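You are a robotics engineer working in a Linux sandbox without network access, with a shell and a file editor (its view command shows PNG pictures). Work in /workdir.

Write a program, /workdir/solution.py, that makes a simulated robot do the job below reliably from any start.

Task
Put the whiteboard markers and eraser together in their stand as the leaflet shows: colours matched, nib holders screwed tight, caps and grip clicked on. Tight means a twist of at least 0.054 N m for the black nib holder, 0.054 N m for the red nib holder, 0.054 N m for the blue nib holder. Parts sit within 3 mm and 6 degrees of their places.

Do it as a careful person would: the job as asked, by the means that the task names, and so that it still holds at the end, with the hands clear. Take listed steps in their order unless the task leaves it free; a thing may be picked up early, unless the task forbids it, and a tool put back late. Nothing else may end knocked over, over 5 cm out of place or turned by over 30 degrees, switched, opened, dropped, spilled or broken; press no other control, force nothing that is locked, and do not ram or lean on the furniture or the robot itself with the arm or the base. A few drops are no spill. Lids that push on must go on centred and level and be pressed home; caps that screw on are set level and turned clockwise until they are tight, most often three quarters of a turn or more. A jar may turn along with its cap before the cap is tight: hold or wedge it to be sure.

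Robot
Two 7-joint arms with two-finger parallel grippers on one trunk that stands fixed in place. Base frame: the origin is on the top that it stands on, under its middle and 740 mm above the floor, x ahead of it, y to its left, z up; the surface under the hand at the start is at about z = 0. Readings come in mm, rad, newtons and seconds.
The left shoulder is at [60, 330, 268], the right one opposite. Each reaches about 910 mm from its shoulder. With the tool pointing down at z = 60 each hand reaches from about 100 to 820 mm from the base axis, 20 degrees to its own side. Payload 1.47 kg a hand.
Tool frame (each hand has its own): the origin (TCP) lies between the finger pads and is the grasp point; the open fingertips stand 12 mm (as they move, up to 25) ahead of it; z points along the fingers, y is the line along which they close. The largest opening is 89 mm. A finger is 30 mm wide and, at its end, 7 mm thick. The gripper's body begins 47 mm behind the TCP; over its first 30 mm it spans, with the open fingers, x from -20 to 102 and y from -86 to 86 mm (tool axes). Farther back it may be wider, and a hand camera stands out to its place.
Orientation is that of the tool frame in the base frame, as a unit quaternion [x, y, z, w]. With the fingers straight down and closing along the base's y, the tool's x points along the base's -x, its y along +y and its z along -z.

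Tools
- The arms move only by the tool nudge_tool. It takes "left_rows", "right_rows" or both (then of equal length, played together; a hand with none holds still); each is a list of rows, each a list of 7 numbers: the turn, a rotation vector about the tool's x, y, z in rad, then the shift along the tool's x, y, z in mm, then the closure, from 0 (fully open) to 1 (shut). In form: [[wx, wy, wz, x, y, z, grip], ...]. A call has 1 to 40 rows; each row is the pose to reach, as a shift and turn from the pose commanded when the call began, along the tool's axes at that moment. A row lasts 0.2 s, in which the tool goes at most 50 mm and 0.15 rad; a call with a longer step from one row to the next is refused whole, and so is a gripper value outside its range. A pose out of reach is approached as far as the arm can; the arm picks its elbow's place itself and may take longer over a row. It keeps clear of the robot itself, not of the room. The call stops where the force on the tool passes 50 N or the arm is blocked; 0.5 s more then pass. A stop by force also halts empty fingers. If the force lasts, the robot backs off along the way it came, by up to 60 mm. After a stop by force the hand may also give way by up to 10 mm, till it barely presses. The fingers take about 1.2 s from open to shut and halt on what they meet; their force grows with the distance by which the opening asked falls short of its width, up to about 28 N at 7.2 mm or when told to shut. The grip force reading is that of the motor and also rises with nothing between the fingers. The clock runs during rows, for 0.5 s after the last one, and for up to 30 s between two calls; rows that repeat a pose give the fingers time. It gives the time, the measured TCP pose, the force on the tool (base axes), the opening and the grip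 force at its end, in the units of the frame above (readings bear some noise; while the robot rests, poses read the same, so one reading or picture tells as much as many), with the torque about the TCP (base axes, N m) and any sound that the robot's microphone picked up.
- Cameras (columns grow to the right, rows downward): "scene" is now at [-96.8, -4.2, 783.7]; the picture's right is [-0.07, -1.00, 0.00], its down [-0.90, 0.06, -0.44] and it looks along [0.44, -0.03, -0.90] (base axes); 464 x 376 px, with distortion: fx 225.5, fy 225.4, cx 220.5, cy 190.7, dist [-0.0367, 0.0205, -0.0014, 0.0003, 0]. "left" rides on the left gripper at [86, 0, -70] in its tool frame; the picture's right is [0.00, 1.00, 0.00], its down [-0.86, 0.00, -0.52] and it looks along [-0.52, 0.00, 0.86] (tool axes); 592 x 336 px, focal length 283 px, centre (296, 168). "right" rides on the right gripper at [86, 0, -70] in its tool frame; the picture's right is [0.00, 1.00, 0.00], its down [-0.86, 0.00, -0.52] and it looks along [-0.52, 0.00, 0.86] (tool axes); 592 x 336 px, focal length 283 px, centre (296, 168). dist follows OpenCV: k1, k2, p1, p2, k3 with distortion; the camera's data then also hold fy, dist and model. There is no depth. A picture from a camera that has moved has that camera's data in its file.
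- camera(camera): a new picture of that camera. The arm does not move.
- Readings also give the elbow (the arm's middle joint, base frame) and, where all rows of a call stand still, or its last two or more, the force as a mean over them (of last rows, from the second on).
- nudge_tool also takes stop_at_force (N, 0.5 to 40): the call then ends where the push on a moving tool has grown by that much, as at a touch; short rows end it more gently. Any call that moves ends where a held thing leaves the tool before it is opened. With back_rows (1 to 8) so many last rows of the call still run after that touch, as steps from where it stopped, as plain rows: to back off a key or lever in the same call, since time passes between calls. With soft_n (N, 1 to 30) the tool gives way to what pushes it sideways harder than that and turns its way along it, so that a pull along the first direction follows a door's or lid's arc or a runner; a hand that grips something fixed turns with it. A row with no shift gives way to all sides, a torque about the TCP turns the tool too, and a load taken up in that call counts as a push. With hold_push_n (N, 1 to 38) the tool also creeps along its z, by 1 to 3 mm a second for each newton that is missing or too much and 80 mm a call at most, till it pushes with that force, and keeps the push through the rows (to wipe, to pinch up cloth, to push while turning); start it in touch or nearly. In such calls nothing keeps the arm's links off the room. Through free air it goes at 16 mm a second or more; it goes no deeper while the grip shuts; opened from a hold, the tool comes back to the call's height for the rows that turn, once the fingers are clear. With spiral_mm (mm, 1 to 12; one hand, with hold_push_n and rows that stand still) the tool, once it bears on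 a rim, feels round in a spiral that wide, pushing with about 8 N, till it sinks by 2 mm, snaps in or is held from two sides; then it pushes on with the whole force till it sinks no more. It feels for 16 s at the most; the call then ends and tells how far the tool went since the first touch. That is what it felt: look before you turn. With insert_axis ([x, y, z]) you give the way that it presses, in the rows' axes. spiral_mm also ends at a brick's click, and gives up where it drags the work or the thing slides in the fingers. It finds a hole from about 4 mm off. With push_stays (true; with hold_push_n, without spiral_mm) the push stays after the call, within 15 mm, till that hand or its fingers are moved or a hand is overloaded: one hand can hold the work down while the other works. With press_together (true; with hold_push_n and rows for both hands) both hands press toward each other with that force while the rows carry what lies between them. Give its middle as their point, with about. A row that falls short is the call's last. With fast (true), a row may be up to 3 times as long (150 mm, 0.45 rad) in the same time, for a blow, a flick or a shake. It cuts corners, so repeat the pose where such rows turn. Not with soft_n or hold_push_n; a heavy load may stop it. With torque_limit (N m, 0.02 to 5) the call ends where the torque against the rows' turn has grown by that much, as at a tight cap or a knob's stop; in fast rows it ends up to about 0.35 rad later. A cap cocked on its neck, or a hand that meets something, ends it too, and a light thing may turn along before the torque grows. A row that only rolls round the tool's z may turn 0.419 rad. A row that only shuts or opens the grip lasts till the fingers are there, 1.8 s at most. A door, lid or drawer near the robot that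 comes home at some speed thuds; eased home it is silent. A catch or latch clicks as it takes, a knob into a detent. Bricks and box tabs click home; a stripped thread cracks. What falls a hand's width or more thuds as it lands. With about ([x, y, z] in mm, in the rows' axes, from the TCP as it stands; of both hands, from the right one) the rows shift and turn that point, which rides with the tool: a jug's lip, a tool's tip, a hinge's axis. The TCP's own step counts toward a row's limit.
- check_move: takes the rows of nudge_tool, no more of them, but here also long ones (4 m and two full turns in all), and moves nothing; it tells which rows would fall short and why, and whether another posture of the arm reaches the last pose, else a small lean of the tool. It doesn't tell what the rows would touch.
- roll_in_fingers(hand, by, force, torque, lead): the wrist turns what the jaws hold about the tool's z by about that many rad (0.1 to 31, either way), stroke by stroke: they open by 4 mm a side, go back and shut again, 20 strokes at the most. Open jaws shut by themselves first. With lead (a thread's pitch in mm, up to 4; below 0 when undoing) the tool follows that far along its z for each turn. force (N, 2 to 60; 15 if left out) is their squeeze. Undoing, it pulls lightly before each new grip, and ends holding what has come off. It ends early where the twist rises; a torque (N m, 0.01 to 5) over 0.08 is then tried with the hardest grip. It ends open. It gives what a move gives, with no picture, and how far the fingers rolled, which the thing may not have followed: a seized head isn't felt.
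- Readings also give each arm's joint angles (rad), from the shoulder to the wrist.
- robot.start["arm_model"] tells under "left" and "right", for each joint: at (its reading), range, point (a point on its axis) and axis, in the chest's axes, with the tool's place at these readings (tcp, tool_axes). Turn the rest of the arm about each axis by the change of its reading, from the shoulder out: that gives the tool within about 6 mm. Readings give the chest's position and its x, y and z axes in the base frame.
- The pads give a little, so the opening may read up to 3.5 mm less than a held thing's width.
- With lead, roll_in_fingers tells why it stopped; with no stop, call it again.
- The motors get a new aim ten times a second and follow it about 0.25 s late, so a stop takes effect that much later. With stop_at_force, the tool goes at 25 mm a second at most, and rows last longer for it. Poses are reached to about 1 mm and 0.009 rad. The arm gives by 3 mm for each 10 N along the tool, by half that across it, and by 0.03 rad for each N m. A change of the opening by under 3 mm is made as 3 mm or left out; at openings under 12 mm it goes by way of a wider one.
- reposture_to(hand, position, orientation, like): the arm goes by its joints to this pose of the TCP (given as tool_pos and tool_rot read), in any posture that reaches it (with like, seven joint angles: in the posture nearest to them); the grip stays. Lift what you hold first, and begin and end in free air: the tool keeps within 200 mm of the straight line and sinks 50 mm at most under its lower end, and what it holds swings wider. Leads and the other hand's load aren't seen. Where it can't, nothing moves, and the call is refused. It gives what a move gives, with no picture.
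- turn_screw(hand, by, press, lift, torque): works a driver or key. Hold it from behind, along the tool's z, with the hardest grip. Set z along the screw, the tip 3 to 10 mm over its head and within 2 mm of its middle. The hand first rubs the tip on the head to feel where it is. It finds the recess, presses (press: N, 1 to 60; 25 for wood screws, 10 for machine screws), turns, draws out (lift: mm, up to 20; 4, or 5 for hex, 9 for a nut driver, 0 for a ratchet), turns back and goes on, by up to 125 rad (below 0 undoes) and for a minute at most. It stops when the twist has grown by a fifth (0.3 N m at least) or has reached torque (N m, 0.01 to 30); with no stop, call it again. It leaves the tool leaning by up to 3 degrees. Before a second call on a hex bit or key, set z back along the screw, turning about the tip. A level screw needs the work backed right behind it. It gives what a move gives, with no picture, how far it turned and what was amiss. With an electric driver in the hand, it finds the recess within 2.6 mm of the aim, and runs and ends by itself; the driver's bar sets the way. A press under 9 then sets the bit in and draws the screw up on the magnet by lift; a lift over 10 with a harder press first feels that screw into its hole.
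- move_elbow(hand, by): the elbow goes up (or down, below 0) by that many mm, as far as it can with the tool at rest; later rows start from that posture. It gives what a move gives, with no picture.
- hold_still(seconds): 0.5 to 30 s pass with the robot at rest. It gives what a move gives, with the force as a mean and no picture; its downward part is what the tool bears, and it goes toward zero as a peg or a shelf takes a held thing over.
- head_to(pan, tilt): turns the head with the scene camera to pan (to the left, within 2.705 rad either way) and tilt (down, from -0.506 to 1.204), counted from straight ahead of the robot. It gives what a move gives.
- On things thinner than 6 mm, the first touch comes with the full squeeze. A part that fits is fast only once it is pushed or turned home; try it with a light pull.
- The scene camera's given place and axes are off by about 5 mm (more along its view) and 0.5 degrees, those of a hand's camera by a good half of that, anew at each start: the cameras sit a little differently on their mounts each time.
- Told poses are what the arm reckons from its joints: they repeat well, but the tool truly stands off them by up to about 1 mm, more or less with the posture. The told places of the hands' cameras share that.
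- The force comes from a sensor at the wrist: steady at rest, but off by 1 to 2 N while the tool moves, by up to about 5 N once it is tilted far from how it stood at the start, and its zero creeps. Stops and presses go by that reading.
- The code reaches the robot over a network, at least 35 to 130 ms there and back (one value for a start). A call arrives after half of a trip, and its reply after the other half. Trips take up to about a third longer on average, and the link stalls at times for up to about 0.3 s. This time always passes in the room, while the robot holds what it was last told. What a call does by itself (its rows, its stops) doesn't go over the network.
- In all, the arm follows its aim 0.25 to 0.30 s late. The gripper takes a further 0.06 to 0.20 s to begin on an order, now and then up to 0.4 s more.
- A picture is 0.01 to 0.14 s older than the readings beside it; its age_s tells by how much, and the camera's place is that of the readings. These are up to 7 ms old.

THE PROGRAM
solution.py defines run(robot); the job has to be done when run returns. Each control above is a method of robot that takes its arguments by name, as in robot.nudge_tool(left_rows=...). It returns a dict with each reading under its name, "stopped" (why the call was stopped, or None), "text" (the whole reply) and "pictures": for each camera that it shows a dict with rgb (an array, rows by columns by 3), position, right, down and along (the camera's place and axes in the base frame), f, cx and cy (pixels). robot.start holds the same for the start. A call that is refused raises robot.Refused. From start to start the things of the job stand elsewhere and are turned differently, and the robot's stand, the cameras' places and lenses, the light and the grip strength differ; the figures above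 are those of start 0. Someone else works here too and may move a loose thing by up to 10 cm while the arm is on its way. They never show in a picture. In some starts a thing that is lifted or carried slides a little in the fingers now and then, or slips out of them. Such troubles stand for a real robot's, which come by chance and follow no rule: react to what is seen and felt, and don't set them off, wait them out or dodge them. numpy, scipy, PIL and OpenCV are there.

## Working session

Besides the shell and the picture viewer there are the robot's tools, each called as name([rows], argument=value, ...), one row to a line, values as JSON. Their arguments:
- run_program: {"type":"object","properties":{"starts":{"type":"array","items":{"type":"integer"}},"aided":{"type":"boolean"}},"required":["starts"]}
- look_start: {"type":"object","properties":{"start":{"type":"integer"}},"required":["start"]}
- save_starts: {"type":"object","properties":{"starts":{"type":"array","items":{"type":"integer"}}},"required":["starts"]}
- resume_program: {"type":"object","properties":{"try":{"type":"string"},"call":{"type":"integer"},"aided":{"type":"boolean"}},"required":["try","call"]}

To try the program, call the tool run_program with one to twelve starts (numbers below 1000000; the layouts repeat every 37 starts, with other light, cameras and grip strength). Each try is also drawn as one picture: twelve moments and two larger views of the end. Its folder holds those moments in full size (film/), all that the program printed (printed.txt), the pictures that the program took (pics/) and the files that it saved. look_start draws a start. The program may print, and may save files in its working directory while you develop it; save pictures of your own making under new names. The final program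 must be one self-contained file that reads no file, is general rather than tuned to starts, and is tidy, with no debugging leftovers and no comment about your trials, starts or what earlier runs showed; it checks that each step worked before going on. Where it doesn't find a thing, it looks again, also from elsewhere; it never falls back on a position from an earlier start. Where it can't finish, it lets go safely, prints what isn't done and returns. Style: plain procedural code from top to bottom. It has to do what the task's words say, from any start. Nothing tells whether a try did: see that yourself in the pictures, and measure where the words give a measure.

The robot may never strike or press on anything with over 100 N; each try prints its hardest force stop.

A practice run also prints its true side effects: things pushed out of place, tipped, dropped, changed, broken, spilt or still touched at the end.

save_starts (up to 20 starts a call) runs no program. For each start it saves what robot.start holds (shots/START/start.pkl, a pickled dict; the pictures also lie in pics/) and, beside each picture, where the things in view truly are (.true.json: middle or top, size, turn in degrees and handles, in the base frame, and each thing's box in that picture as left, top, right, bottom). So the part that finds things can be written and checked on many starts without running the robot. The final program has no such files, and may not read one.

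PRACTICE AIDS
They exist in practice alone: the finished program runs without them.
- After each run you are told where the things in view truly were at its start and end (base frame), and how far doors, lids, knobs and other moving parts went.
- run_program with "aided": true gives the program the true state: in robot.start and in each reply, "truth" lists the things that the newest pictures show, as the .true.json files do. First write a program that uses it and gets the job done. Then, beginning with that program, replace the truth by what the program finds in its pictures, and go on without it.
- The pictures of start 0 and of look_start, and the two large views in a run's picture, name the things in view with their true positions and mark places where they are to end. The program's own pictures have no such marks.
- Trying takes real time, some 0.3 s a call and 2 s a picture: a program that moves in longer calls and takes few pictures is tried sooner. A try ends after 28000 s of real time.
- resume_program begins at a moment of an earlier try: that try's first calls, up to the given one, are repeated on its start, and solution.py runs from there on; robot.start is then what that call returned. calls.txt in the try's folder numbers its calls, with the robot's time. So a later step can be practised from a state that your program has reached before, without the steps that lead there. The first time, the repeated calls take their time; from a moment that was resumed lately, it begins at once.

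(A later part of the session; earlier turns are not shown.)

```bash
cd /workdir; cat src/45_recognition.py
```

```text
# ------------------------------------------------------------------------------------ recognition

def lose_track(name, keep_in_rack=False):
    trust.pop(name, None)
    if name in things:
        last_seen[name] = things.pop(name)[:3, 3]
    if name in seated:
        seated.remove(name)
    if name in racked and not keep_in_rack:
        racked.remove(name)


def range_of(view, points):
    return np.linalg.norm(points - view["pose"][:3, 3], axis=-1)


def beside(view, names):
    """The pixels that show neither these things, nor the robot, nor what it holds."""
    pieces = [piece for name in names if name in things for piece in body_of(name)]
    pieces += [piece for hand, (name, grasp) in held.items() for piece in body_of(name, tool_of(hand) @ grasp)]
    return view["seen"] * (1 - covered(view, pieces, 3))


def well_seen(view, cells):
    """Whether a small part on each of these spots of the table would have been found."""
    seen = beside(view, ["stand", "rack", "leaflet"] + seated + racked)
    around = [sample(seen, project(view, cells + offset)[None])[0] > 0.9 for offset in box((-12, 12), (-12, 12), [0])]
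    return np.all(around, 0) & (range_of(view, cells) < FAR)


def place_holder(name, pose):
    """Note where the stand or the rack is, and with it all that stands in it."""
    things[name] = pose
    for part in seated if name == "stand" else []:
        things[part] = seat_of(part) if part in done else waiting_pose_of(part)
    for part in racked if name == "rack" else []:
        things[part] = slot_of(part)


def template_of(name):
    """Points by which the stand or the rack is told from all else: colour, x, y, z, weight."""
    top = BLOCK[name][2]
    if name == "stand":
        template = [(hue, x + dx, LABEL_ROW, top, 2) for hue, (x, _) in SOCKETS.items() for dx in (-8, 0, 8)]
        template += [("light", x, y, top, 0.7) for x in (-143, -91, -33, 25, 143) for y in (-30, 0, 30)]
        return template + [("wood", x, y, top, 0.4) for x in (-120, -40, 40, 120) for y in (-75, 75)]
    template = []
    for part, (x, y) in slots.items():
        if part not in racked:
            template += [("dark", x, y, top, 1)] + [("wood", x + dx, y, top, 0.25) for dx in (-20, 20)]
        elif kind_of(part) == "barrel":
            template += [("any", x, y, z, 0.6) for z in (55, 75, 90)] + [("wood", x + dx, y, 90, 0.5) for dx in (-26, 26)]
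        else:
            template += [("light", x, y, 90, 2)] + [("wood", x + dx, y, 90, 0.5) for dx in (-20, 20)]
    return template


def match_holder(view, name, pose):
    """Fit the stand or the rack to a picture: its pose, how well its edges and its colours agree, the share in sight."""
    seen = beside(view, seated + (racked if name == "stand" else []))
    shapes = [shape_of(name)]
    if name == "stand":  # its sides may be lit as brightly as its top
        shapes.append([("plain", body_of(name, np.eye(4)))] + shapes[0][1:])
    fits = [fit(view, shape, pose, pose, (10, 10, 0, 0, 0, 0.1), seen, (12, 8, 5, 3, 2, 2)) for shape in shapes]
    pose, support, sight = max(fits, key=lambda found: found[1])
    template = template_of(name)
    pixels = project(view, carry(pose, [point[1:4] for point in template]))[None]
    weights = sample(seen, pixels)[0] * [point[4] for point in template]
    evidence = [sample(view["maps"][point[0]], pixels)[0, i] for i, point in enumerate(template)]
    return pose, support, (weights @ evidence + 1) / (weights.sum() + 1), sight


def steepness(view, point):
    return (view["pose"][2, 3] - point[2]) / range_of(view, point)


def follow_holder(view, name):
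    """Bring the place of the stand or the rack up to date, or give it up where the picture tells against it."""
    believed, top = things[name], carry(things[name], (0, 0, BLOCK[name][2]))
    pose, support, agreement, sight = match_holder(view, name, believed)
    change = (inverse(believed) @ pose)[:2, 3]  # dbg
    if sight > 0.05: note("   follow", name, change, "%.1f" % np.degrees(turn_between(believed, pose)[2]), "sup %.2f agr %.2f sight %.2f r %.0f steep %.2f" % (support, agreement, sight, range_of(view, top), steepness(view, top)))  # dbg
    if sight < 0.2 or range_of(view, top) > FAR or steepness(view, top) < 0.3:
        return
    if support > 0.55 and agreement > 0.7:
        if range_of(view, top) < NEAR or distance(pose, believed) > 8:
            place_holder(name, pose)
    elif sight > 0.3 and (support < 0.3 or agreement < 0.6):
        note("lost", name)  # dbg
        for part in [name] + (racked if name == "rack" else []):
            lose_track(part, keep_in_rack=True)


def find_holders(views):
    """Search the pictures for the stand and the rack, as far as they are missing."""
    for name in missing_holders():
        masked = [dict(view, seen=beside(view, ["leaflet", "stand"])) for view in views]
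        score, rough = search(masked, template_of(name), 4, np.radians(np.arange(0, 360, 3)))
        matches = [match_holder(view, name, rough) for view in masked if score > 0.35]
        matches = [match for match in matches if match[1] > 0.55 and match[2] > 0.75 and match[3] > 0.45]
        note("search", name, "%.2f" % score, rough[:2, 3], [np.round(match[1:], 2) for match in matches])  # dbg
        if matches:
            place_holder(name, max(matches, key=lambda match: match[1] * match[3])[0])


def missing_holders():
    return [name for name in ("stand", "rack") if name not in things and (name == "stand" or racked)]


def sort_rack(view):
    """Tell which part stands in which slot: of a row, the red one looks reddest and the blue one bluest."""
    for part in racked:
        shaft = rings([(z, thickness_of(part) / 2 - 1) for z in ((68, 84) if kind_of(part) == "barrel" else (45, 80))])
        top = [carry(things[part], rings(WHITE_END))] if kind_of(part) == "cartridge" else []
        mine = covered(view, [carry(things[part], shaft)]) * (1 - covered(view, top, 2))
        mine *= beside(view, [other for other in racked if other != part])
        tints[slots[part]] = tints.get(slots[part], 1.0) + (view["rgb"] * mine[..., None]).sum((0, 1))
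    for kind in RACK_ROWS:
        parts = [part for part in racked if kind_of(part) == kind]
        places = [slots[part] for part in parts]
        likeness = [[np.log(tints[place]) @ TINT[colour_of(part)] for place in places] for part in parts]
        if parts:
            slots.update((parts[i], places[j]) for i, j in zip(*linear_sum_assignment(likeness, maximize=True)))
    place_holder("rack", things["rack"])


def free_sight(view):
    """The pixels in which a loose part may show: the table, and the bare tops of the stand and the rack."""
    pixels = np.stack(np.meshgrid(*map(np.arange, view["seen"].shape[::-1])), -1)
    seen = beside(view, ["stand", "rack"]) * over_table(on_level(view, pixels, 10), -10)
    for name in ("stand", "rack"):
        if name in things:
            marks = [carry(things[name], piece) for _, pieces in shape_of(name)[name == "stand":] for piece in pieces]
            marks += [carry(things[name], rings([(BLOCK[name][2], SOCKET_RADIUS)], *spot)) for spot in SOCKETS.values() if name == "stand"]
            seen = np.maximum(seen, covered(view, [body_of(name)[0][1::2]]) * (1 - covered(view, marks, 3)))
    return seen * beside(view, ["leaflet"] + seated + racked)


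def patch_of(view, name, pose):
    return covered(view, [carry(pose, piece) for piece in shape_of(name)[0][1]])


def overlap(patch, blob, seen):
    """How well a patch and a blob agree; the blob's half-sure pixels may lie inside the patch or outside."""
    return (patch * np.minimum(2 * blob, 1)).sum() / ((patch * seen).sum() + ((1 - patch) * ramp(blob, 0.5, 1)).sum() + 1)


def level_under(view, pixel):
    """The height of what a loose part that shows at a pixel would lie on."""
    for name in ("stand", "rack"):
        if name in things:
            spot = carry(inverse(things[name]), on_level(view, pixel, BLOCK[name][2] + 8))
            if (abs(spot[:2]) < np.array(BLOCK[name][:2]) / 2 - 2).all():
                return BLOCK[name][2]
    return 0.0


def centre_of(mask):
    moments = cv2.moments(mask)
    return np.array([moments["m10"], moments["m01"]]) / max(moments["m00"], 1e-6)


def explain(view, seen, blob, name):
    """The resting pose in which a part looks most like a blob, and how like: (score, pose)."""
    pixel = centre_of(blob)
    level = level_under(view, pixel)
    height = level + thickness_of(name) / (2 if kind_of(name) in PROFILE else 5)
    point = on_level(view, pixel, height)
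    if not 0.3 < blob.sum() / (patch_of(view, name, shift(z=level) @ lying(name, point, 0)).sum() + 1) < 3:
        return 0, None
    guesses = []
    headings = ALL_ROUND[:12] if kind_of(name) in ("cap", "pad", "grip") else ALL_ROUND
    for pose in [lying(name, point, heading) for heading in headings] + [standing(point)]:
        pose = shift(z=level) @ pose
        for _ in range(2):
            pose = shift(*(point - on_level(view, centre_of(patch_of(view, name, pose) * seen), height))) @ pose
        guesses.append((overlap(patch_of(view, name, pose), blob, seen), pose))
    found = [(0, None)]
    for likeness, pose in sorted(guesses, key=lambda guess: -guess[0])[:4]:
        if likeness > 0.5:
            pose, support, sight = fit_on_table(view, shape_of(name), pose, middle_of(name, pose), seen, (4, 3, 2, 2))
            found.append((overlap(patch_of(view, name, pose), blob, seen) * (0.5 + 0.5 * support) * (sight > 0.7), pose))
    return max(found, key=lambda guess: guess[0])


def sightings(view, seen, names):
    """Those loose parts, all of one colour, that a picture shows: name -> (pose, how well it is seen)."""
    kernel, colour = np.ones((3, 3), np.uint8), view["maps"][colour_of(names[0])] * seen
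    colour = cv2.morphologyEx(cv2.morphologyEx(colour, cv2.MORPH_OPEN, kernel), cv2.MORPH_CLOSE, kernel) * seen
    count, labels, boxes, centres = cv2.connectedComponentsWithStats((colour > 0.35).astype(np.uint8))
    blobs = []
    for label in np.flatnonzero(boxes[1:, 4] > 40) + 1:
        point, blob = on_level(view, centres[label], 10), np.pad(labels == label, 3).astype(np.uint8)
        rim = cv2.dilate(blob, kernel, iterations=2) - blob
        whole = np.pad(seen, 3)[rim > 0].mean()
        worth = ramp(whole, 0.5, 0.9) * min(NEAR / range_of(view, point), 1) * ramp(steepness(view, point), 0.1, 0.45)
        better_known = any(np.linalg.norm(middle_of(name) - point) < 30 and trust.get(name, 0) > worth
                           for name in names if name in things)
        if whole > 0.55 and range_of(view, point) < FAR + 40 and not better_known:
            blobs.append((colour * cv2.dilate(blob, kernel)[3:-3, 3:-3], worth))
    if not blobs:
        return {}
    options = [[explain(view, seen, blob, name) for blob, _ in blobs] for name in names]
    least = 0.7 if kind_of(names[0]) in BLOCK else 0.58
    merits = np.array([[max(score - least, 0) for score, _ in row] for row in options])
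    SCORES[0] = {names[i]: (merits[i, j] + least, merits[:, j] + least, blobs[j][1]) for i, j in zip(*linear_sum_assignment(merits, maximize=True))}  # dbg
    pairs = zip(*linear_sum_assignment(merits, maximize=True))
    return {names[i]: (options[i][j][1], blobs[j][1]) for i, j in pairs if merits[i, j] > 0}


def end_for_end(name, pose):
    """The pose of a cap or a block that is turned round on its place."""
    return pose @ (spin(np.pi) if kind_of(name) in BLOCK else shift(z=length_of(name)) @ tip_over(np.pi) @ spin(np.pi))


def is_gone(view, seen, name, found):
    """Whether a picture shows the place of a loose part bare, or another part there."""
    patch, middle = patch_of(view, name, things[name]), middle_of(name)
    if any(worth >= trust.get(name, 0) and np.linalg.norm(middle_of(other, pose) - middle) < 14
           for other, (pose, worth) in found.items() if other != name):
        return True
    around = covered(view, body_of(name), 6)
    in_sight = (around * seen).sum() > 0.92 * around.sum() and around[1:-1, 1:-1].sum() == around.sum() > 100
    return in_sight and range_of(view, middle) < FAR and (view["maps"][colour_of(name)] * around).sum() < 0.25 * patch.sum()


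def note_parts(view, focus):
    """Bring the places of the loose parts up to date."""
    free, busy = free_sight(view), seated + racked + in_hands()
    for colour in ("plain", "green") + COLOURS[::-1]:
        names = [name for name in PARTS if colour_of(name) == colour and name not in busy]
        seen = free * beside(view, ["stand"]) if colour == "plain" else free
        found = sightings(view, seen, names) if names else {}
        for name in names:
            if name in things and is_gone(view, seen, name, found):
                note("gone", name, things[name][:3, 3])  # dbg
                lose_track(name)
            if name in found and found[name][1] >= trust.get(name, 0):
                pose, trust[name] = found[name]
                note_part(view, name, pose)
            elif name == focus and name in things:
                pose, support, sight = fit_on_table(view, shape_of(name), things[name], middle_of(name), seen)
                note("   tracked", name, support, sight)  # dbg
                if support > 0.55 and sight > 0.4:
                    note_part(view, name, pose)
        free = free * (1 - covered(view, [piece for name in found for piece in body_of(name, found[name][0])], 2))


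def note_part(view, name, pose):
    """Take a sighting for true; a cap's open end is the one that looks dark within."""
    axis = 0 if kind_of(name) in BLOCK else 2
    if name not in things or np.linalg.norm(middle_of(name, pose) - middle_of(name)) > 20:
        oriented.discard(name)
    elif kind_of(name) in ("cap", "pad", "grip") and pose[:3, axis] @ things[name][:3, axis] < 0:
        pose = end_for_end(name, pose)
    things[name] = pose
    away = range_of(view, middle_of(name))
    end_on = (middle_of(name) - view["pose"][:3, 3]) @ pose[:3, 2] / away
    if kind_of(name) == "cap" and abs(end_on) > 0.5 and away < NEAR and not is_upright(pose):
        facing, brightness = pose if end_on > 0 else end_for_end(name, pose), view["rgb"].sum(2)
        bore, inner, outer = (covered(view, [carry(facing, rings([(0, radius)]))]) > 0 for radius in (5, 7.5, 9.5))
        if (outer > inner).sum() > 20 and bore.any() and view["seen"][outer].mean() > 0.9:
            shade = np.median(brightness[bore]) / np.median(brightness[outer > inner])
            SHADE[0] = shade, abs(end_on), facing; note("   shade", name, "%.2f %.2f" % (shade, end_on))  # dbg
            if not 0.5 < shade < 0.62:
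                things[name] = facing if shade < 0.56 else end_for_end(name, facing)
                oriented.add(name)
    note("   noted", name, OFF(name), "r %.0f" % away, "oriented" * (name in oriented))  # dbg


def is_shown(view, name, pose):
    """Whether a picture shows the upper end of a part that stands at the pose; None if it can't tell."""
    kind, middle = kind_of(name), middle_of(name, pose)
    low = length_of(name) - (3 if kind == "cartridge" else 18)
    ends = [np.maximum(piece, (-99, -99, low)) * (0.8, 0.8, 1) for piece in body_of(name, np.eye(4)) if piece[:, 2].max() > low]
    patch = covered(view, [carry(pose, piece) for piece in ends])
    others = [other for other in seated + racked if other in things and other != name]
    in_front = [other for other in others if range_of(view, middle_of(other)) < range_of(view, middle)
                and np.linalg.norm((middle_of(other) - middle)[:2]) > 20]
    alike = [other for other in others if colour_of(other) == colour_of(name) and kind != "cartridge"]
    seen = patch * beside(view, in_front + alike)
    if seen.sum() < max(0.4 * patch.sum(), 30) or range_of(view, middle) > NEAR or patch[1:-1, 1:-1].sum() < patch.sum():
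        return None
    colour = view["maps"]["plain"] * (1 - view["maps"]["dark"]) if kind == "cartridge" else view["maps"][colour_of(name)]
    share = (seen * colour).sum() / seen.sum()
    note("   shown", name, "%.2f" % share)  # dbg
    return None if 0.35 < share < 0.65 else bool(share > 0.5)


def note_returns(view):
    """A part that went missing over its slot or its seat may have dropped in there."""
    for name in [name for name in PARTS if name in last_seen and name not in [*things, *racked, *in_hands()]]:
        homes = [(racked, slot_of(name))] if name in slots and "rack" in things else []
        if RESTS_ON[name] in done + ["stand"] and name != "pad":
            homes.append((seated, waiting_pose_of(name)))
        for company, pose in homes:
            if np.linalg.norm((last_seen[name] - pose[:3, 3])[:2]) < 40 and name not in things and is_shown(view, name, pose):
                note("returned", name, pose[:3, 3])  # dbg
                company.append(name)
                things[name] = pose


def take_stock(views, focus=None):
    """Bring what is known of the things up to date with the last of these pictures."""
    for name in [name for name in ("stand", "rack") if name in things and (name == "stand" or racked)]:
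        follow_holder(views[-1], name)
    find_holders(views)
    if racked and "rack" in things:
        sort_rack(views[-1])
    if not missing_holders():
        note_returns(views[-1])
        note_parts(views[-1], focus)
```

```bash
cd /workdir; ls runs | tail -5; ls runs/030*; cat dev/lg.sh dev/t_v.py dev/t_plan.py dev/env.py src/05_debug.py
```

```text
030_start44
030_start46
030_start47
030_start48
030_start49
runs/030_start38:
calls.txt
film
film.png
log.txt
pics
printed.txt
solution.py
v001.pkl
v002.pkl
v003.pkl
v004.pkl
v005.pkl
v006.pkl
v007.pkl
v008.pkl
v009.pkl
v010.pkl
v011.pkl
v012.pkl
v013.pkl
v014.pkl
v015.pkl
v016.pkl
v017.pkl
v018.pkl
v019.pkl
v020.pkl
v021.pkl
v022.pkl
v023.pkl
v024.pkl
v025.pkl
v026.pkl
v027.pkl
v028.pkl
v029.pkl
v030.pkl
v031.pkl
v032.pkl
v033.pkl
v034.pkl
v035.pkl
v036.pkl
v037.pkl
v038.pkl
v039.pkl
v040.pkl
v041.pkl
v042.pkl
v043.pkl
v044.pkl
v045.pkl
v046.pkl
v047.pkl
v048.pkl
v049.pkl
v050.pkl
v051.pkl
v052.pkl
v053.pkl
v054.pkl
v055.pkl
v056.pkl
v057.pkl
v058.pkl
v059.pkl
v060.pkl
v061.pkl
v062.pkl
v063.pkl
v064.pkl
v065.pkl
v066.pkl
v067.pkl
v068.pkl
v069.pkl
v070.pkl
v071.pkl
v072.pkl
v073.pkl
v074.pkl
v075.pkl
v076.pkl
v077.pkl
v078.pkl
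v079.pkl
v080.pkl
v081.pkl
v082.pkl
v083.pkl
v084.pkl
v085.pkl
v086.pkl
v087.pkl
v088.pkl
v089.pkl
v090.pkl
v091.pkl
v092.pkl

runs/030_start41:
calls.txt
film
film.png
log.txt
pics
printed.txt
solution.py
v001.pkl
v002.pkl
v003.pkl
v004.pkl
v005.pkl
v006.pkl
v007.pkl
v008.pkl
v009.pkl
v010.pkl
v011.pkl
v012.pkl
v013.pkl
v014.pkl
v015.pkl
v016.pkl
v017.pkl
v018.pkl
v019.pkl
v020.pkl
v021.pkl
v022.pkl
v023.pkl
v024.pkl
v025.pkl
v026.pkl
v027.pkl
v028.pkl
v029.pkl
v030.pkl
v031.pkl
v032.pkl
v033.pkl
v034.pkl
v035.pkl
v036.pkl
v037.pkl
v038.pkl
v039.pkl
v040.pkl
v041.pkl
v042.pkl
v043.pkl
v044.pkl
v045.pkl
v046.pkl
v047.pkl
v048.pkl
v049.pkl
v050.pkl
v051.pkl
v052.pkl
v053.pkl

runs/030_start43:
calls.txt
film
film.png
log.txt
pics
printed.txt
solution.py
v001.pkl
v002.pkl
v003.pkl
v004.pkl
v005.pkl
v006.pkl
v007.pkl
v008.pkl
v009.pkl
v010.pkl
v011.pkl
v012.pkl
v013.pkl
v014.pkl
v015.pkl
v016.pkl
v017.pkl
v018.pkl
v019.pkl
v020.pkl
v021.pkl
v022.pkl
v023.pkl
v024.pkl
v025.pkl
v026.pkl
v027.pkl
v028.pkl
v029.pkl
v030.pkl
v031.pkl
v032.pkl
v033.pkl
v034.pkl
v035.pkl
v036.pkl
v037.pkl
v038.pkl
v039.pkl
v040.pkl
v041.pkl
v042.pkl
v043.pkl
v044.pkl
v045.pkl
v046.pkl
v047.pkl
v048.pkl
v049.pkl
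v050.pkl
v051.pkl

runs/030_start44:
calls.txt
film
film.png
log.txt
pics
printed.txt
solution.py
v001.pkl
v002.pkl
v003.pkl
v004.pkl
v005.pkl
v006.pkl
v007.pkl
v008.pkl
v009.pkl
v010.pkl
v011.pkl
v012.pkl
v013.pkl
v014.pkl
v015.pkl
v016.pkl
v017.pkl
v018.pkl
v019.pkl
v020.pkl
v021.pkl
v022.pkl
v023.pkl
v024.pkl
v025.pkl
v026.pkl
v027.pkl
v028.pkl
v029.pkl
v030.pkl
v031.pkl
v032.pkl
v033.pkl
v034.pkl
v035.pkl
v036.pkl
v037.pkl
v038.pkl
v039.pkl
v040.pkl
v041.pkl
v042.pkl
v043.pkl
v044.pkl
v045.pkl
v046.pkl
v047.pkl
v048.pkl
v049.pkl
v050.pkl
v051.pkl

runs/030_start46:
calls.txt
film
film.png
log.txt
pics
printed.txt
solution.py
v001.pkl
v002.pkl
v003.pkl
v004.pkl
v005.pkl
v006.pkl
v007.pkl
v008.pkl
v009.pkl
v010.pkl
v011.pkl
v012.pkl
v013.pkl
v014.pkl
v015.pkl
v016.pkl
v017.pkl
v018.pkl
v019.pkl
v020.pkl
v021.pkl
v022.pkl
v023.pkl
v024.pkl
v025.pkl
v026.pkl
v027.pkl
v028.pkl
v029.pkl
v030.pkl
v031.pkl
v032.pkl
v033.pkl
v034.pkl
v035.pkl
v036.pkl
v037.pkl
v038.pkl
v039.pkl
v040.pkl
v041.pkl
v042.pkl
v043.pkl
v044.pkl
v045.pkl
v046.pkl
v047.pkl
v048.pkl
v049.pkl
v050.pkl
v051.pkl
v052.pkl

runs/030_start47:
calls.txt
film
film.png
log.txt
pics
printed.txt
solution.py
v001.pkl
v002.pkl
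v003.pkl
v004.pkl
v005.pkl
v006.pkl
v007.pkl
v008.pkl
v009.pkl
v010.pkl
v011.pkl
v012.pkl
v013.pkl
v014.pkl
v015.pkl
v016.pkl
v017.pkl
v018.pkl
v019.pkl
v020.pkl
v021.pkl
v022.pkl
v023.pkl
v024.pkl
v025.pkl
v026.pkl
v027.pkl
v028.pkl
v029.pkl
v030.pkl
v031.pkl
v032.pkl
v033.pkl
v034.pkl
v035.pkl
v036.pkl
v037.pkl
v038.pkl
v039.pkl
v040.pkl
v041.pkl
v042.pkl
v043.pkl
v044.pkl
v045.pkl
v046.pkl
v047.pkl
v048.pkl
v049.pkl
v050.pkl
v051.pkl
v052.pkl
v053.pkl
v054.pkl
v055.pkl
v056.pkl
v057.pkl

runs/030_start48:
calls.txt
film
film.png
log.txt
pics
printed.txt
solution.py
v001.pkl
v002.pkl
v003.pkl
v004.pkl
v005.pkl
v006.pkl
v007.pkl
v008.pkl
v009.pkl
v010.pkl
v011.pkl
v012.pkl
v013.pkl
v014.pkl
v015.pkl
v016.pkl
v017.pkl
v018.pkl
v019.pkl
v020.pkl
v021.pkl
v022.pkl
v023.pkl
v024.pkl
v025.pkl
v026.pkl
v027.pkl
v028.pkl
v029.pkl
v030.pkl
v031.pkl
v032.pkl
v033.pkl
v034.pkl
v035.pkl
v036.pkl
v037.pkl
v038.pkl
v039.pkl
v040.pkl
v041.pkl
v042.pkl
v043.pkl
v044.pkl
v045.pkl
v046.pkl
v047.pkl
v048.pkl
v049.pkl
v050.pkl
v051.pkl
v052.pkl
v053.pkl
v054.pkl
v055.pkl
v056.pkl
v057.pkl
v058.pkl
v059.pkl
v060.pkl
v061.pkl
v062.pkl
v063.pkl
v064.pkl
v065.pkl
v066.pkl
v067.pkl
v068.pkl
v069.pkl
v070.pkl
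v071.pkl
v072.pkl
v073.pkl
v074.pkl
v075.pkl
v076.pkl
v077.pkl
v078.pkl
v079.pkl
v080.pkl
v081.pkl
v082.pkl
v083.pkl
v084.pkl
v085.pkl
v086.pkl
v087.pkl
v088.pkl
v089.pkl
v090.pkl
v091.pkl
v092.pkl
v093.pkl
v094.pkl
v095.pkl
v096.pkl
v097.pkl
v098.pkl
v099.pkl
v100.pkl
v101.pkl
v102.pkl
v103.pkl
v104.pkl
v105.pkl
v106.pkl
v107.pkl
v108.pkl
v109.pkl
v110.pkl
v111.pkl
v112.pkl
v113.pkl
v114.pkl
v115.pkl
v116.pkl
v117.pkl
v118.pkl
v119.pkl
v120.pkl
v121.pkl
v122.pkl
v123.pkl
v124.pkl
v125.pkl
v126.pkl
v127.pkl
v128.pkl
v129.pkl
v130.pkl
v131.pkl
v132.pkl
v133.pkl
v134.pkl
v135.pkl
v136.pkl
v137.pkl
v138.pkl
v139.pkl
v140.pkl
v141.pkl
v142.pkl
v143.pkl
v144.pkl
v145.pkl
v146.pkl
v147.pkl
v148.pkl
v149.pkl
v150.pkl
v151.pkl
v152.pkl
v153.pkl
v154.pkl
v155.pkl
v156.pkl
v157.pkl

runs/030_start49:
calls.txt
film
film.png
log.txt
pics
printed.txt
solution.py
v001.pkl
v002.pkl
v003.pkl
v004.pkl
v005.pkl
v006.pkl
v007.pkl
v008.pkl
v009.pkl
v010.pkl
v011.pkl
v012.pkl
v013.pkl
v014.pkl
v015.pkl
v016.pkl
v017.pkl
v018.pkl
v019.pkl
v020.pkl
v021.pkl
v022.pkl
v023.pkl
v024.pkl
v025.pkl
v026.pkl
v027.pkl
v028.pkl
v029.pkl
v030.pkl
v031.pkl
v032.pkl
v033.pkl
v034.pkl
v035.pkl
v036.pkl
v037.pkl
v038.pkl
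v039.pkl
v040.pkl
v041.pkl
v042.pkl
v043.pkl
v044.pkl
v045.pkl
v046.pkl
v047.pkl
v048.pkl
v049.pkl
v050.pkl
v051.pkl
#!/bin/bash
# lg.sh run start from to [exclude]
awk -v a=${3:-0} -v b=${4:-99999} '$1>=a && $1<=b' /workdir/runs/$1_start$2/log.txt | grep -v "^ *[0-9.]* *\(${5:-bear\|hard\|turned\|stroke\|picture\|gate\|=====}\)" | sed 's/np.float64//g; s/  */ /g; s/stopped in row [0-9]* //; s/; the commanded pose is now the measured one//; s/nudge_tool//' | cut -c1-${W:-130} | awk '{k=$2 $3 $4; if(k==p && $2=="find"){n++; next} if(n) print "   (+" n ")"; n=0; p=k; print}'
# t_v.py run ids [scale] [cols] : picture with believed (yellow), truth (green) and refit (magenta) stand, plus believed parts
import sys
exec(open('/workdir/dev/env.py').read())
run=sys.argv[1]; ids=eval(sys.argv[2]); sc=float(sys.argv[3]) if len(sys.argv)>3 else 1; cols=int(sys.argv[4]) if len(sys.argv)>4 else 2
ims=[]
for i in ids:
    v,d,T=loadx(f'/workdir/runs/{run}/v{i:03d}.pkl')
    items=[]
    for n in things:
        if n not in('leaflet',) and not (n=='rack' and not racked): items.append((shape_of(n),things[n],(0,255,255)))
    for h,(n,g) in held.items(): items.append((shape_of(n),tool_of(h)@g,(255,255,0)))
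    if 'stand' in things:
        p,s,a,si=match_holder(v,'stand',things['stand']); items.append((shape_of('stand'),p,(255,0,255)))
        if 'stand' in T: print(i,'believed-true',(inverse(T['stand'])@things['stand'])[:2,3],'fit-true',(inverse(T['stand'])@p)[:2,3],'%.2f %.2f %.2f'%(s,a,si))
    ims.append(show(v,items,sc))
sheet(ims,cols,labels=ids)
exec(open('/workdir/dev/env.py').read())
R=pickle.load(open('/workdir/dev/rooms.pkl','rb'))
ORDER=[c+' '+k for k in PROFILE for c in COLOURS]+['pad','grip']
def setup(s):
    st=start(s);things.update(load_truth(layout(s).values()));things.setdefault('leaflet',R[s][0]);room.update(R[s][1])
    if 'rack' not in things:
        b=things['black barrel'];things['rack']=shift(z=-5)@b@shift(0,28)
    racked[:]=ORDER[:6]
    for h in HANDS: now[h+'_joint angles']=rest_postures(h)[0];opening[h]=88
if __name__=='__main__':
  for s in eval(sys.argv[1]):
    setup(s);out=[];t=time.time()
    for n in ORDER:
        if n not in things: things[n]=seat_of(n);continue
        p=plan_pick(n)
        if p:
            if p[0]>3: out.append('%s:%s%.1f/%.1f'%(n,p[1][0],CHOICE[0][0],CHOICE[0][1]+CHOICE[0][2]))
        else:
            p=plan_pick(n,False);c=CHOICE[0]
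            if p:
                held[p[1]]=n,inverse(p[3][1])@things.pop(n);t1=time.time();q=plan_laying(p[1]);held.clear()
                out.append('*%s(move %s %.1f %.1f -> %s %.0fs)'%(n,p[1][0],c[0],c[1],q and round(q[0],1),time.time()-t1))
            else: out.append('**%s(NOPICK)'%n)
        things[n]=seat_of(n)
        if kind_of(n)=='nib holder':
            p=plan_strokes(n)
            if not p or len(p[3])<9: out.append('[NOSCREW %s]'%bool(p))
        if kind_of(n) in('cap','grip'):
            p=plan_press(n)
            if not p or p[3][0][2,2]>-.99: out.append('[NOPRESS %s]'%bool(p))
    print(s,' '.join(out),'%.0fs'%(time.time()-t),flush=True)
import glob,sys
sys.path.insert(0,'/workdir/dev')
_src=''.join(open(f).read() for f in ['/workdir/src/10_geometry.py','/workdir/src/05_debug.py']+sorted(glob.glob('/workdir/src/[2-9]*.py'))+['/workdir/dev/truthlib.py'])
exec(compile(_src.replace('open("log.txt", "w")','sys.stdout'),'all','exec'))
open('/tmp/all.py','w').write(_src)
from layouts import layout
def reset():
    for d in(now,opening,held,things,room,slots,mounting,balance,tints,last_seen,trust): d.clear()
    done.clear();racked.clear()
def start(s):
    reset();st=pickle.load(open(f'/workdir/shots/{s}/start.pkl','rb'));now.update(st);return st
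def show(view,items=(),scale=2,mask=True,crop=None,flip=None):
    im=np.clip(255*(view['rgb'][:,:,::-1]/2.4)**.75,0,255).astype(np.uint8)
    if mask: im[view['seen']<.5]//=2
    im=cv2.resize(im,None,fx=scale,fy=scale,interpolation=cv2.INTER_CUBIC)
    for shape,pose,col in items:
        for c,pieces in shape:
            p,n=outline(view,pieces,pose,1.5);p=carry(pose,p);p=p[carry(view['to_camera'],p)[:,2]>10]
            for u in ((project(view,p)+.5)*scale-.5).round().astype(int):
                if 0<=u[0]<im.shape[1] and 0<=u[1]<im.shape[0]: im[u[1],u[0]]=col
    if crop is not None:
        u=((project(view,np.array(crop[0],float))+.5)*scale).astype(int);r=crop[1]
        im=cv2.copyMakeBorder(im,2*r,2*r,2*r,2*r,0);u=np.clip(u+2*r,r,np.array(im.shape[1::-1])-r);im=im[u[1]-r:u[1]+r,u[0]-r:u[0]+r]
    return np.ascontiguousarray(im[::-1,::-1]) if view['camera']!='scene' else im
def sheet(ims,cols,out='/workdir/view/a.png',labels=None):
    h=max(i.shape[0] for i in ims);w=max(i.shape[1] for i in ims);S=np.zeros((h*((len(ims)+cols-1)//cols),w*cols,3),np.uint8)
    for k,i in enumerate(ims):
        S[k//cols*h:k//cols*h+i.shape[0],k%cols*w:k%cols*w+i.shape[1]]=i
        if labels: cv2.putText(S,str(labels[k]),(k%cols*w+3,k//cols*h+13),0,.45,(0,255,255),1)
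    cv2.imwrite(out,S)
def loadv(f,state=True):
    d=pickle.load(open(f,'rb'));now.update(d['now']);d['picture']['rgb']=cv2.imdecode(d['picture']['rgb'],1)
    if state:
        for k in('things','held','room','slots','mounting'): globals()[k].clear();globals()[k].update(d[k])
        done[:]=d['done'];racked[:]=d['racked']
    return prepare(d['camera'],d['picture']),d
def yaw(p): return heading_of(p[:3,0])
def rack_of(T):
    a,b=T['blue barrel'][:3,3],T['red barrel'][:3,3]; c=T['blue cartridge'][:3,3]; k=T['black barrel'][:3,3]
    p=(c+k)/2;p[2]=0; return frame(p)@spin(heading_of(b-a))
def default_slots():
    slots.update({c+' '+k:(x,RACK_ROWS[k]) for k,cs in(('barrel',('blue','black','red')),('cartridge',('red','blue','black'))) for c,x in zip(cs,RACK_COLUMNS)})
def files(run): return sorted(glob.glob(f'/workdir/runs/{run}/v*.pkl'))
def loadx(f):
    v,d=loadv(f); seated[:]=d.get('seated',d['done']); T=load_truth(d['truth'] or [])
    return v,d,T
def load_state(f):
    """state from truth, for pictures of oracle runs"""
    v,d,T=loadx(f); s=int(f.split('start')[1].split('/')[0]); L=load_truth(layout(s).values()); default_slots()
    if 'stand' in T: things['stand']=T['stand']
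    things.setdefault('stand',L['stand']); things['rack']=rack_of(L); H=[h[0] for h in held.values()]
    for n in T:
        if n not in seated+racked+H and n!='leaflet' and (kind_of(n) in PROFILE and T[n][2,3]>7 and is_upright(T[n]) or n in('pad','grip') and T[n][2,3]>20): seated.append(n); things[n]=T[n]
    for n in racked: things[n]=L[n]
    TRUTH[0]=d['truth']
    if '/01' in f or '/02' in f and int(f.split('runs/')[1][:3])<25:
        h=v['camera']
        if h in mounting: mounting[h]=mounting[h]@shift(z=-2.1); v=prepare(h,d['picture'])
    return v,d,T,L
import pickle, time, sys  # dbg
import numpy as np  # dbg
np.set_printoptions(precision=2, suppress=True, linewidth=200)  # dbg
LOG = open("log.txt", "w")  # dbg
def note(*words): print("%6.1f" % now.get("time", 0), *words, file=LOG, flush=True)  # dbg
SHOTS = [0]  # dbg
def keep_picture(camera, picture): SHOTS[0] += 1; note("picture", SHOTS[0], camera); pickle.dump(dict(now={k: v for k, v in now.items() if k not in ("text", "arm_model")}, camera=camera, picture=dict(picture, rgb=cv2.imencode(".png", picture["rgb"])[1]), things=dict(things), held=dict(held), room=dict(room), done=list(done), seated=list(seated), oriented=set(oriented), slots=dict(slots), racked=list(racked), mounting=dict(mounting), truth=TRUTH[0]), open("v%03d.pkl" % SHOTS[0], "wb"))  # dbg
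TRUTH = [None]  # dbg
CHOICE = [None]  # dbg
ROBOT = [None]  # dbg
def TWIST(name): return [(t["name"][-6:], t["yaw"], t["foot_top_z"], t["tilt"]) for t in TRUTH[0] or [] if t["name"] in (name, colour_of(name) + " marker barrel")]  # dbg
def HOLD(hand):  # dbg
    name, grasp = held[hand]; mine = tool_of(hand) @ grasp  # dbg
    for t in [t for t in TRUTH[0] or [] if truth_name(t["name"]) == name]:  # dbg
        off = tool_of(hand)[:3, :3].T @ (np.array(t["centre"]) - middle_of(name, mine)); tilt = t["tilt"] - np.degrees(np.arccos(np.clip(mine[2, 2], -1, 1)))  # dbg
        if np.linalg.norm(off) > 3 or abs(tilt) > 3.5: return "%s %.0f w %.1f" % (off, tilt, width_of(hand))  # dbg
SCORES, SHADE = [None], [None]  # dbg
def OFF(name): return [str((middle_of(name) - t["centre"]).round(1)) for t in TRUTH[0] or [] if truth_name(t["name"]) == name] or "?"  # dbg
def FINAL():  # dbg
    T = load_truth(TRUTH[0] or []); things.update({k: T[k] for k in T if k == "stand"})  # dbg
    return " ".join("%s %.1f/%.1f" % (n, np.linalg.norm((T[n] - seat_of(n))[:2, 3]), (T[n] - seat_of(n))[2, 3]) for n in T if n in PARTS and distance(T[n], seat_of(n)) > 2.2), len(T)  # dbg
```

```bash
cd /workdir; grep -n "picture 2[6-9]\|picture 3[0-3]" runs/030_start38/log.txt; awk '/picture 26/,/picture 33/' runs/030_start38/log.txt | cut -c1-150 | grep -v "bear\|follow" | head -50; python dev/t_v.py 030_start38 "[27,28,29,30]" 1.2 2
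```

```text
145: 287.9 picture 26 right
150: 303.1 picture 27 left
160: 333.9 picture 28 left
166: 357.3 picture 29 right
172: 369.9 picture 30 right
178: 379.3 picture 31 right
184: 389.5 picture 32 right
190: 415.1 picture 33 left
 287.9 picture 26 right
 287.9    shown blue cartridge 1.00
 287.9 ===== black nib holder
 287.9 plan black nib holder None (0.75, np.float64(0.33), np.float64(0.55))
 303.1 picture 27 left
 303.1    noted grip ['[ 1.5 -0.7  0. ]'] r 211 
 303.1    noted red nib holder ['[ 1.  -1.1  0.1]'] r 244 
 303.1    noted black nib holder ['[ 1.3 -0.5  0.1]'] r 192 
 303.1    shade black cap 0.23 0.76
 303.1    noted black cap ['[ 0.6 -0.3 -0.5]'] r 257 oriented
 309.9 gripped black nib holder left 20.8 [0.18 0.43 0.6 ] [-0.1  0.3  0.2]
 327.8 laid black nib holder [ 309.19 -148.3    14.79]
 327.8 plan black nib holder left (0.0, np.float64(0.45), np.float64(0.75))
 333.9 picture 28 left
 333.9    tracked black nib holder 0.1568627450980392 0.9902912621359223
 337.7 touched black nib holder [ 0.07 -0.31 11.69] [0.  0.  1.7]
 338.4 SHORT black nib holder [-0.43  0.29 12.89]
 340.0 plan black nib holder right (0.2, np.float64(0.37), np.float64(0.98))
 357.3 picture 29 right
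 357.3    tracked black nib holder 0.22935779816513763 0.990909090909091
 363.7 touched black nib holder [-0.81  0.46 12.09] [0.3 0.4 0.5]
 364.4 SHORT black nib holder [-0.41  0.16 13.89]
 366.0 plan black nib holder right (0.0, np.float64(0.92), np.float64(0.85))
 369.9 picture 30 right
 369.9    tracked black nib holder 0.02654867256637168 0.9912280701754386
 373.6 touched black nib holder [ 0.47  0.59 11.39] [0.2 0.1 1.5]
 374.4 SHORT black nib holder [ 0.37  0.29 12.29]
 376.0 plan black nib holder right (0.6, np.float64(0.33), np.float64(1.06))
 379.3 picture 31 right
 379.3    tracked black nib holder 0.22330097087378642 0.9903846153846154
 383.2 touched black nib holder [ 0.75  0.06 12.98] [ 0.3 -0.3  1. ]
 384.0 SHORT black nib holder [ 0.45 -0.34 14.48]
 385.6 plan black nib holder right (0.2, np.float64(0.92), np.float64(0.95))
 389.5 picture 32 right
 389.5    tracked black nib holder 0.2777777777777778 0.9908256880733946
 393.5 touched black nib holder [ 0.79 -0.64 11.69] [ 0.4 -0.2  1.3]
 394.3 SHORT black nib holder [-0.11 -0.94 12.89]
 395.9 plan black nib holder left (0.8, np.float64(0.79), np.float64(0.48))
 415.1 picture 33 left
27 believed-true [ 1.5  -1.21] fit-true [-1.12 -0.76] 0.79 1.00 0.18
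28 believed-true [ 1.5  -1.21] fit-true [ 0.59 -4.71] 0.91 0.71 0.46
29 believed-true [ 1.5  -1.21] fit-true [ 1.17 -3.33] 0.93 0.78 0.44
30 believed-true [ 1.17 -3.33] fit-true [ 0.98 -3.59] 0.90 0.79 0.45
```

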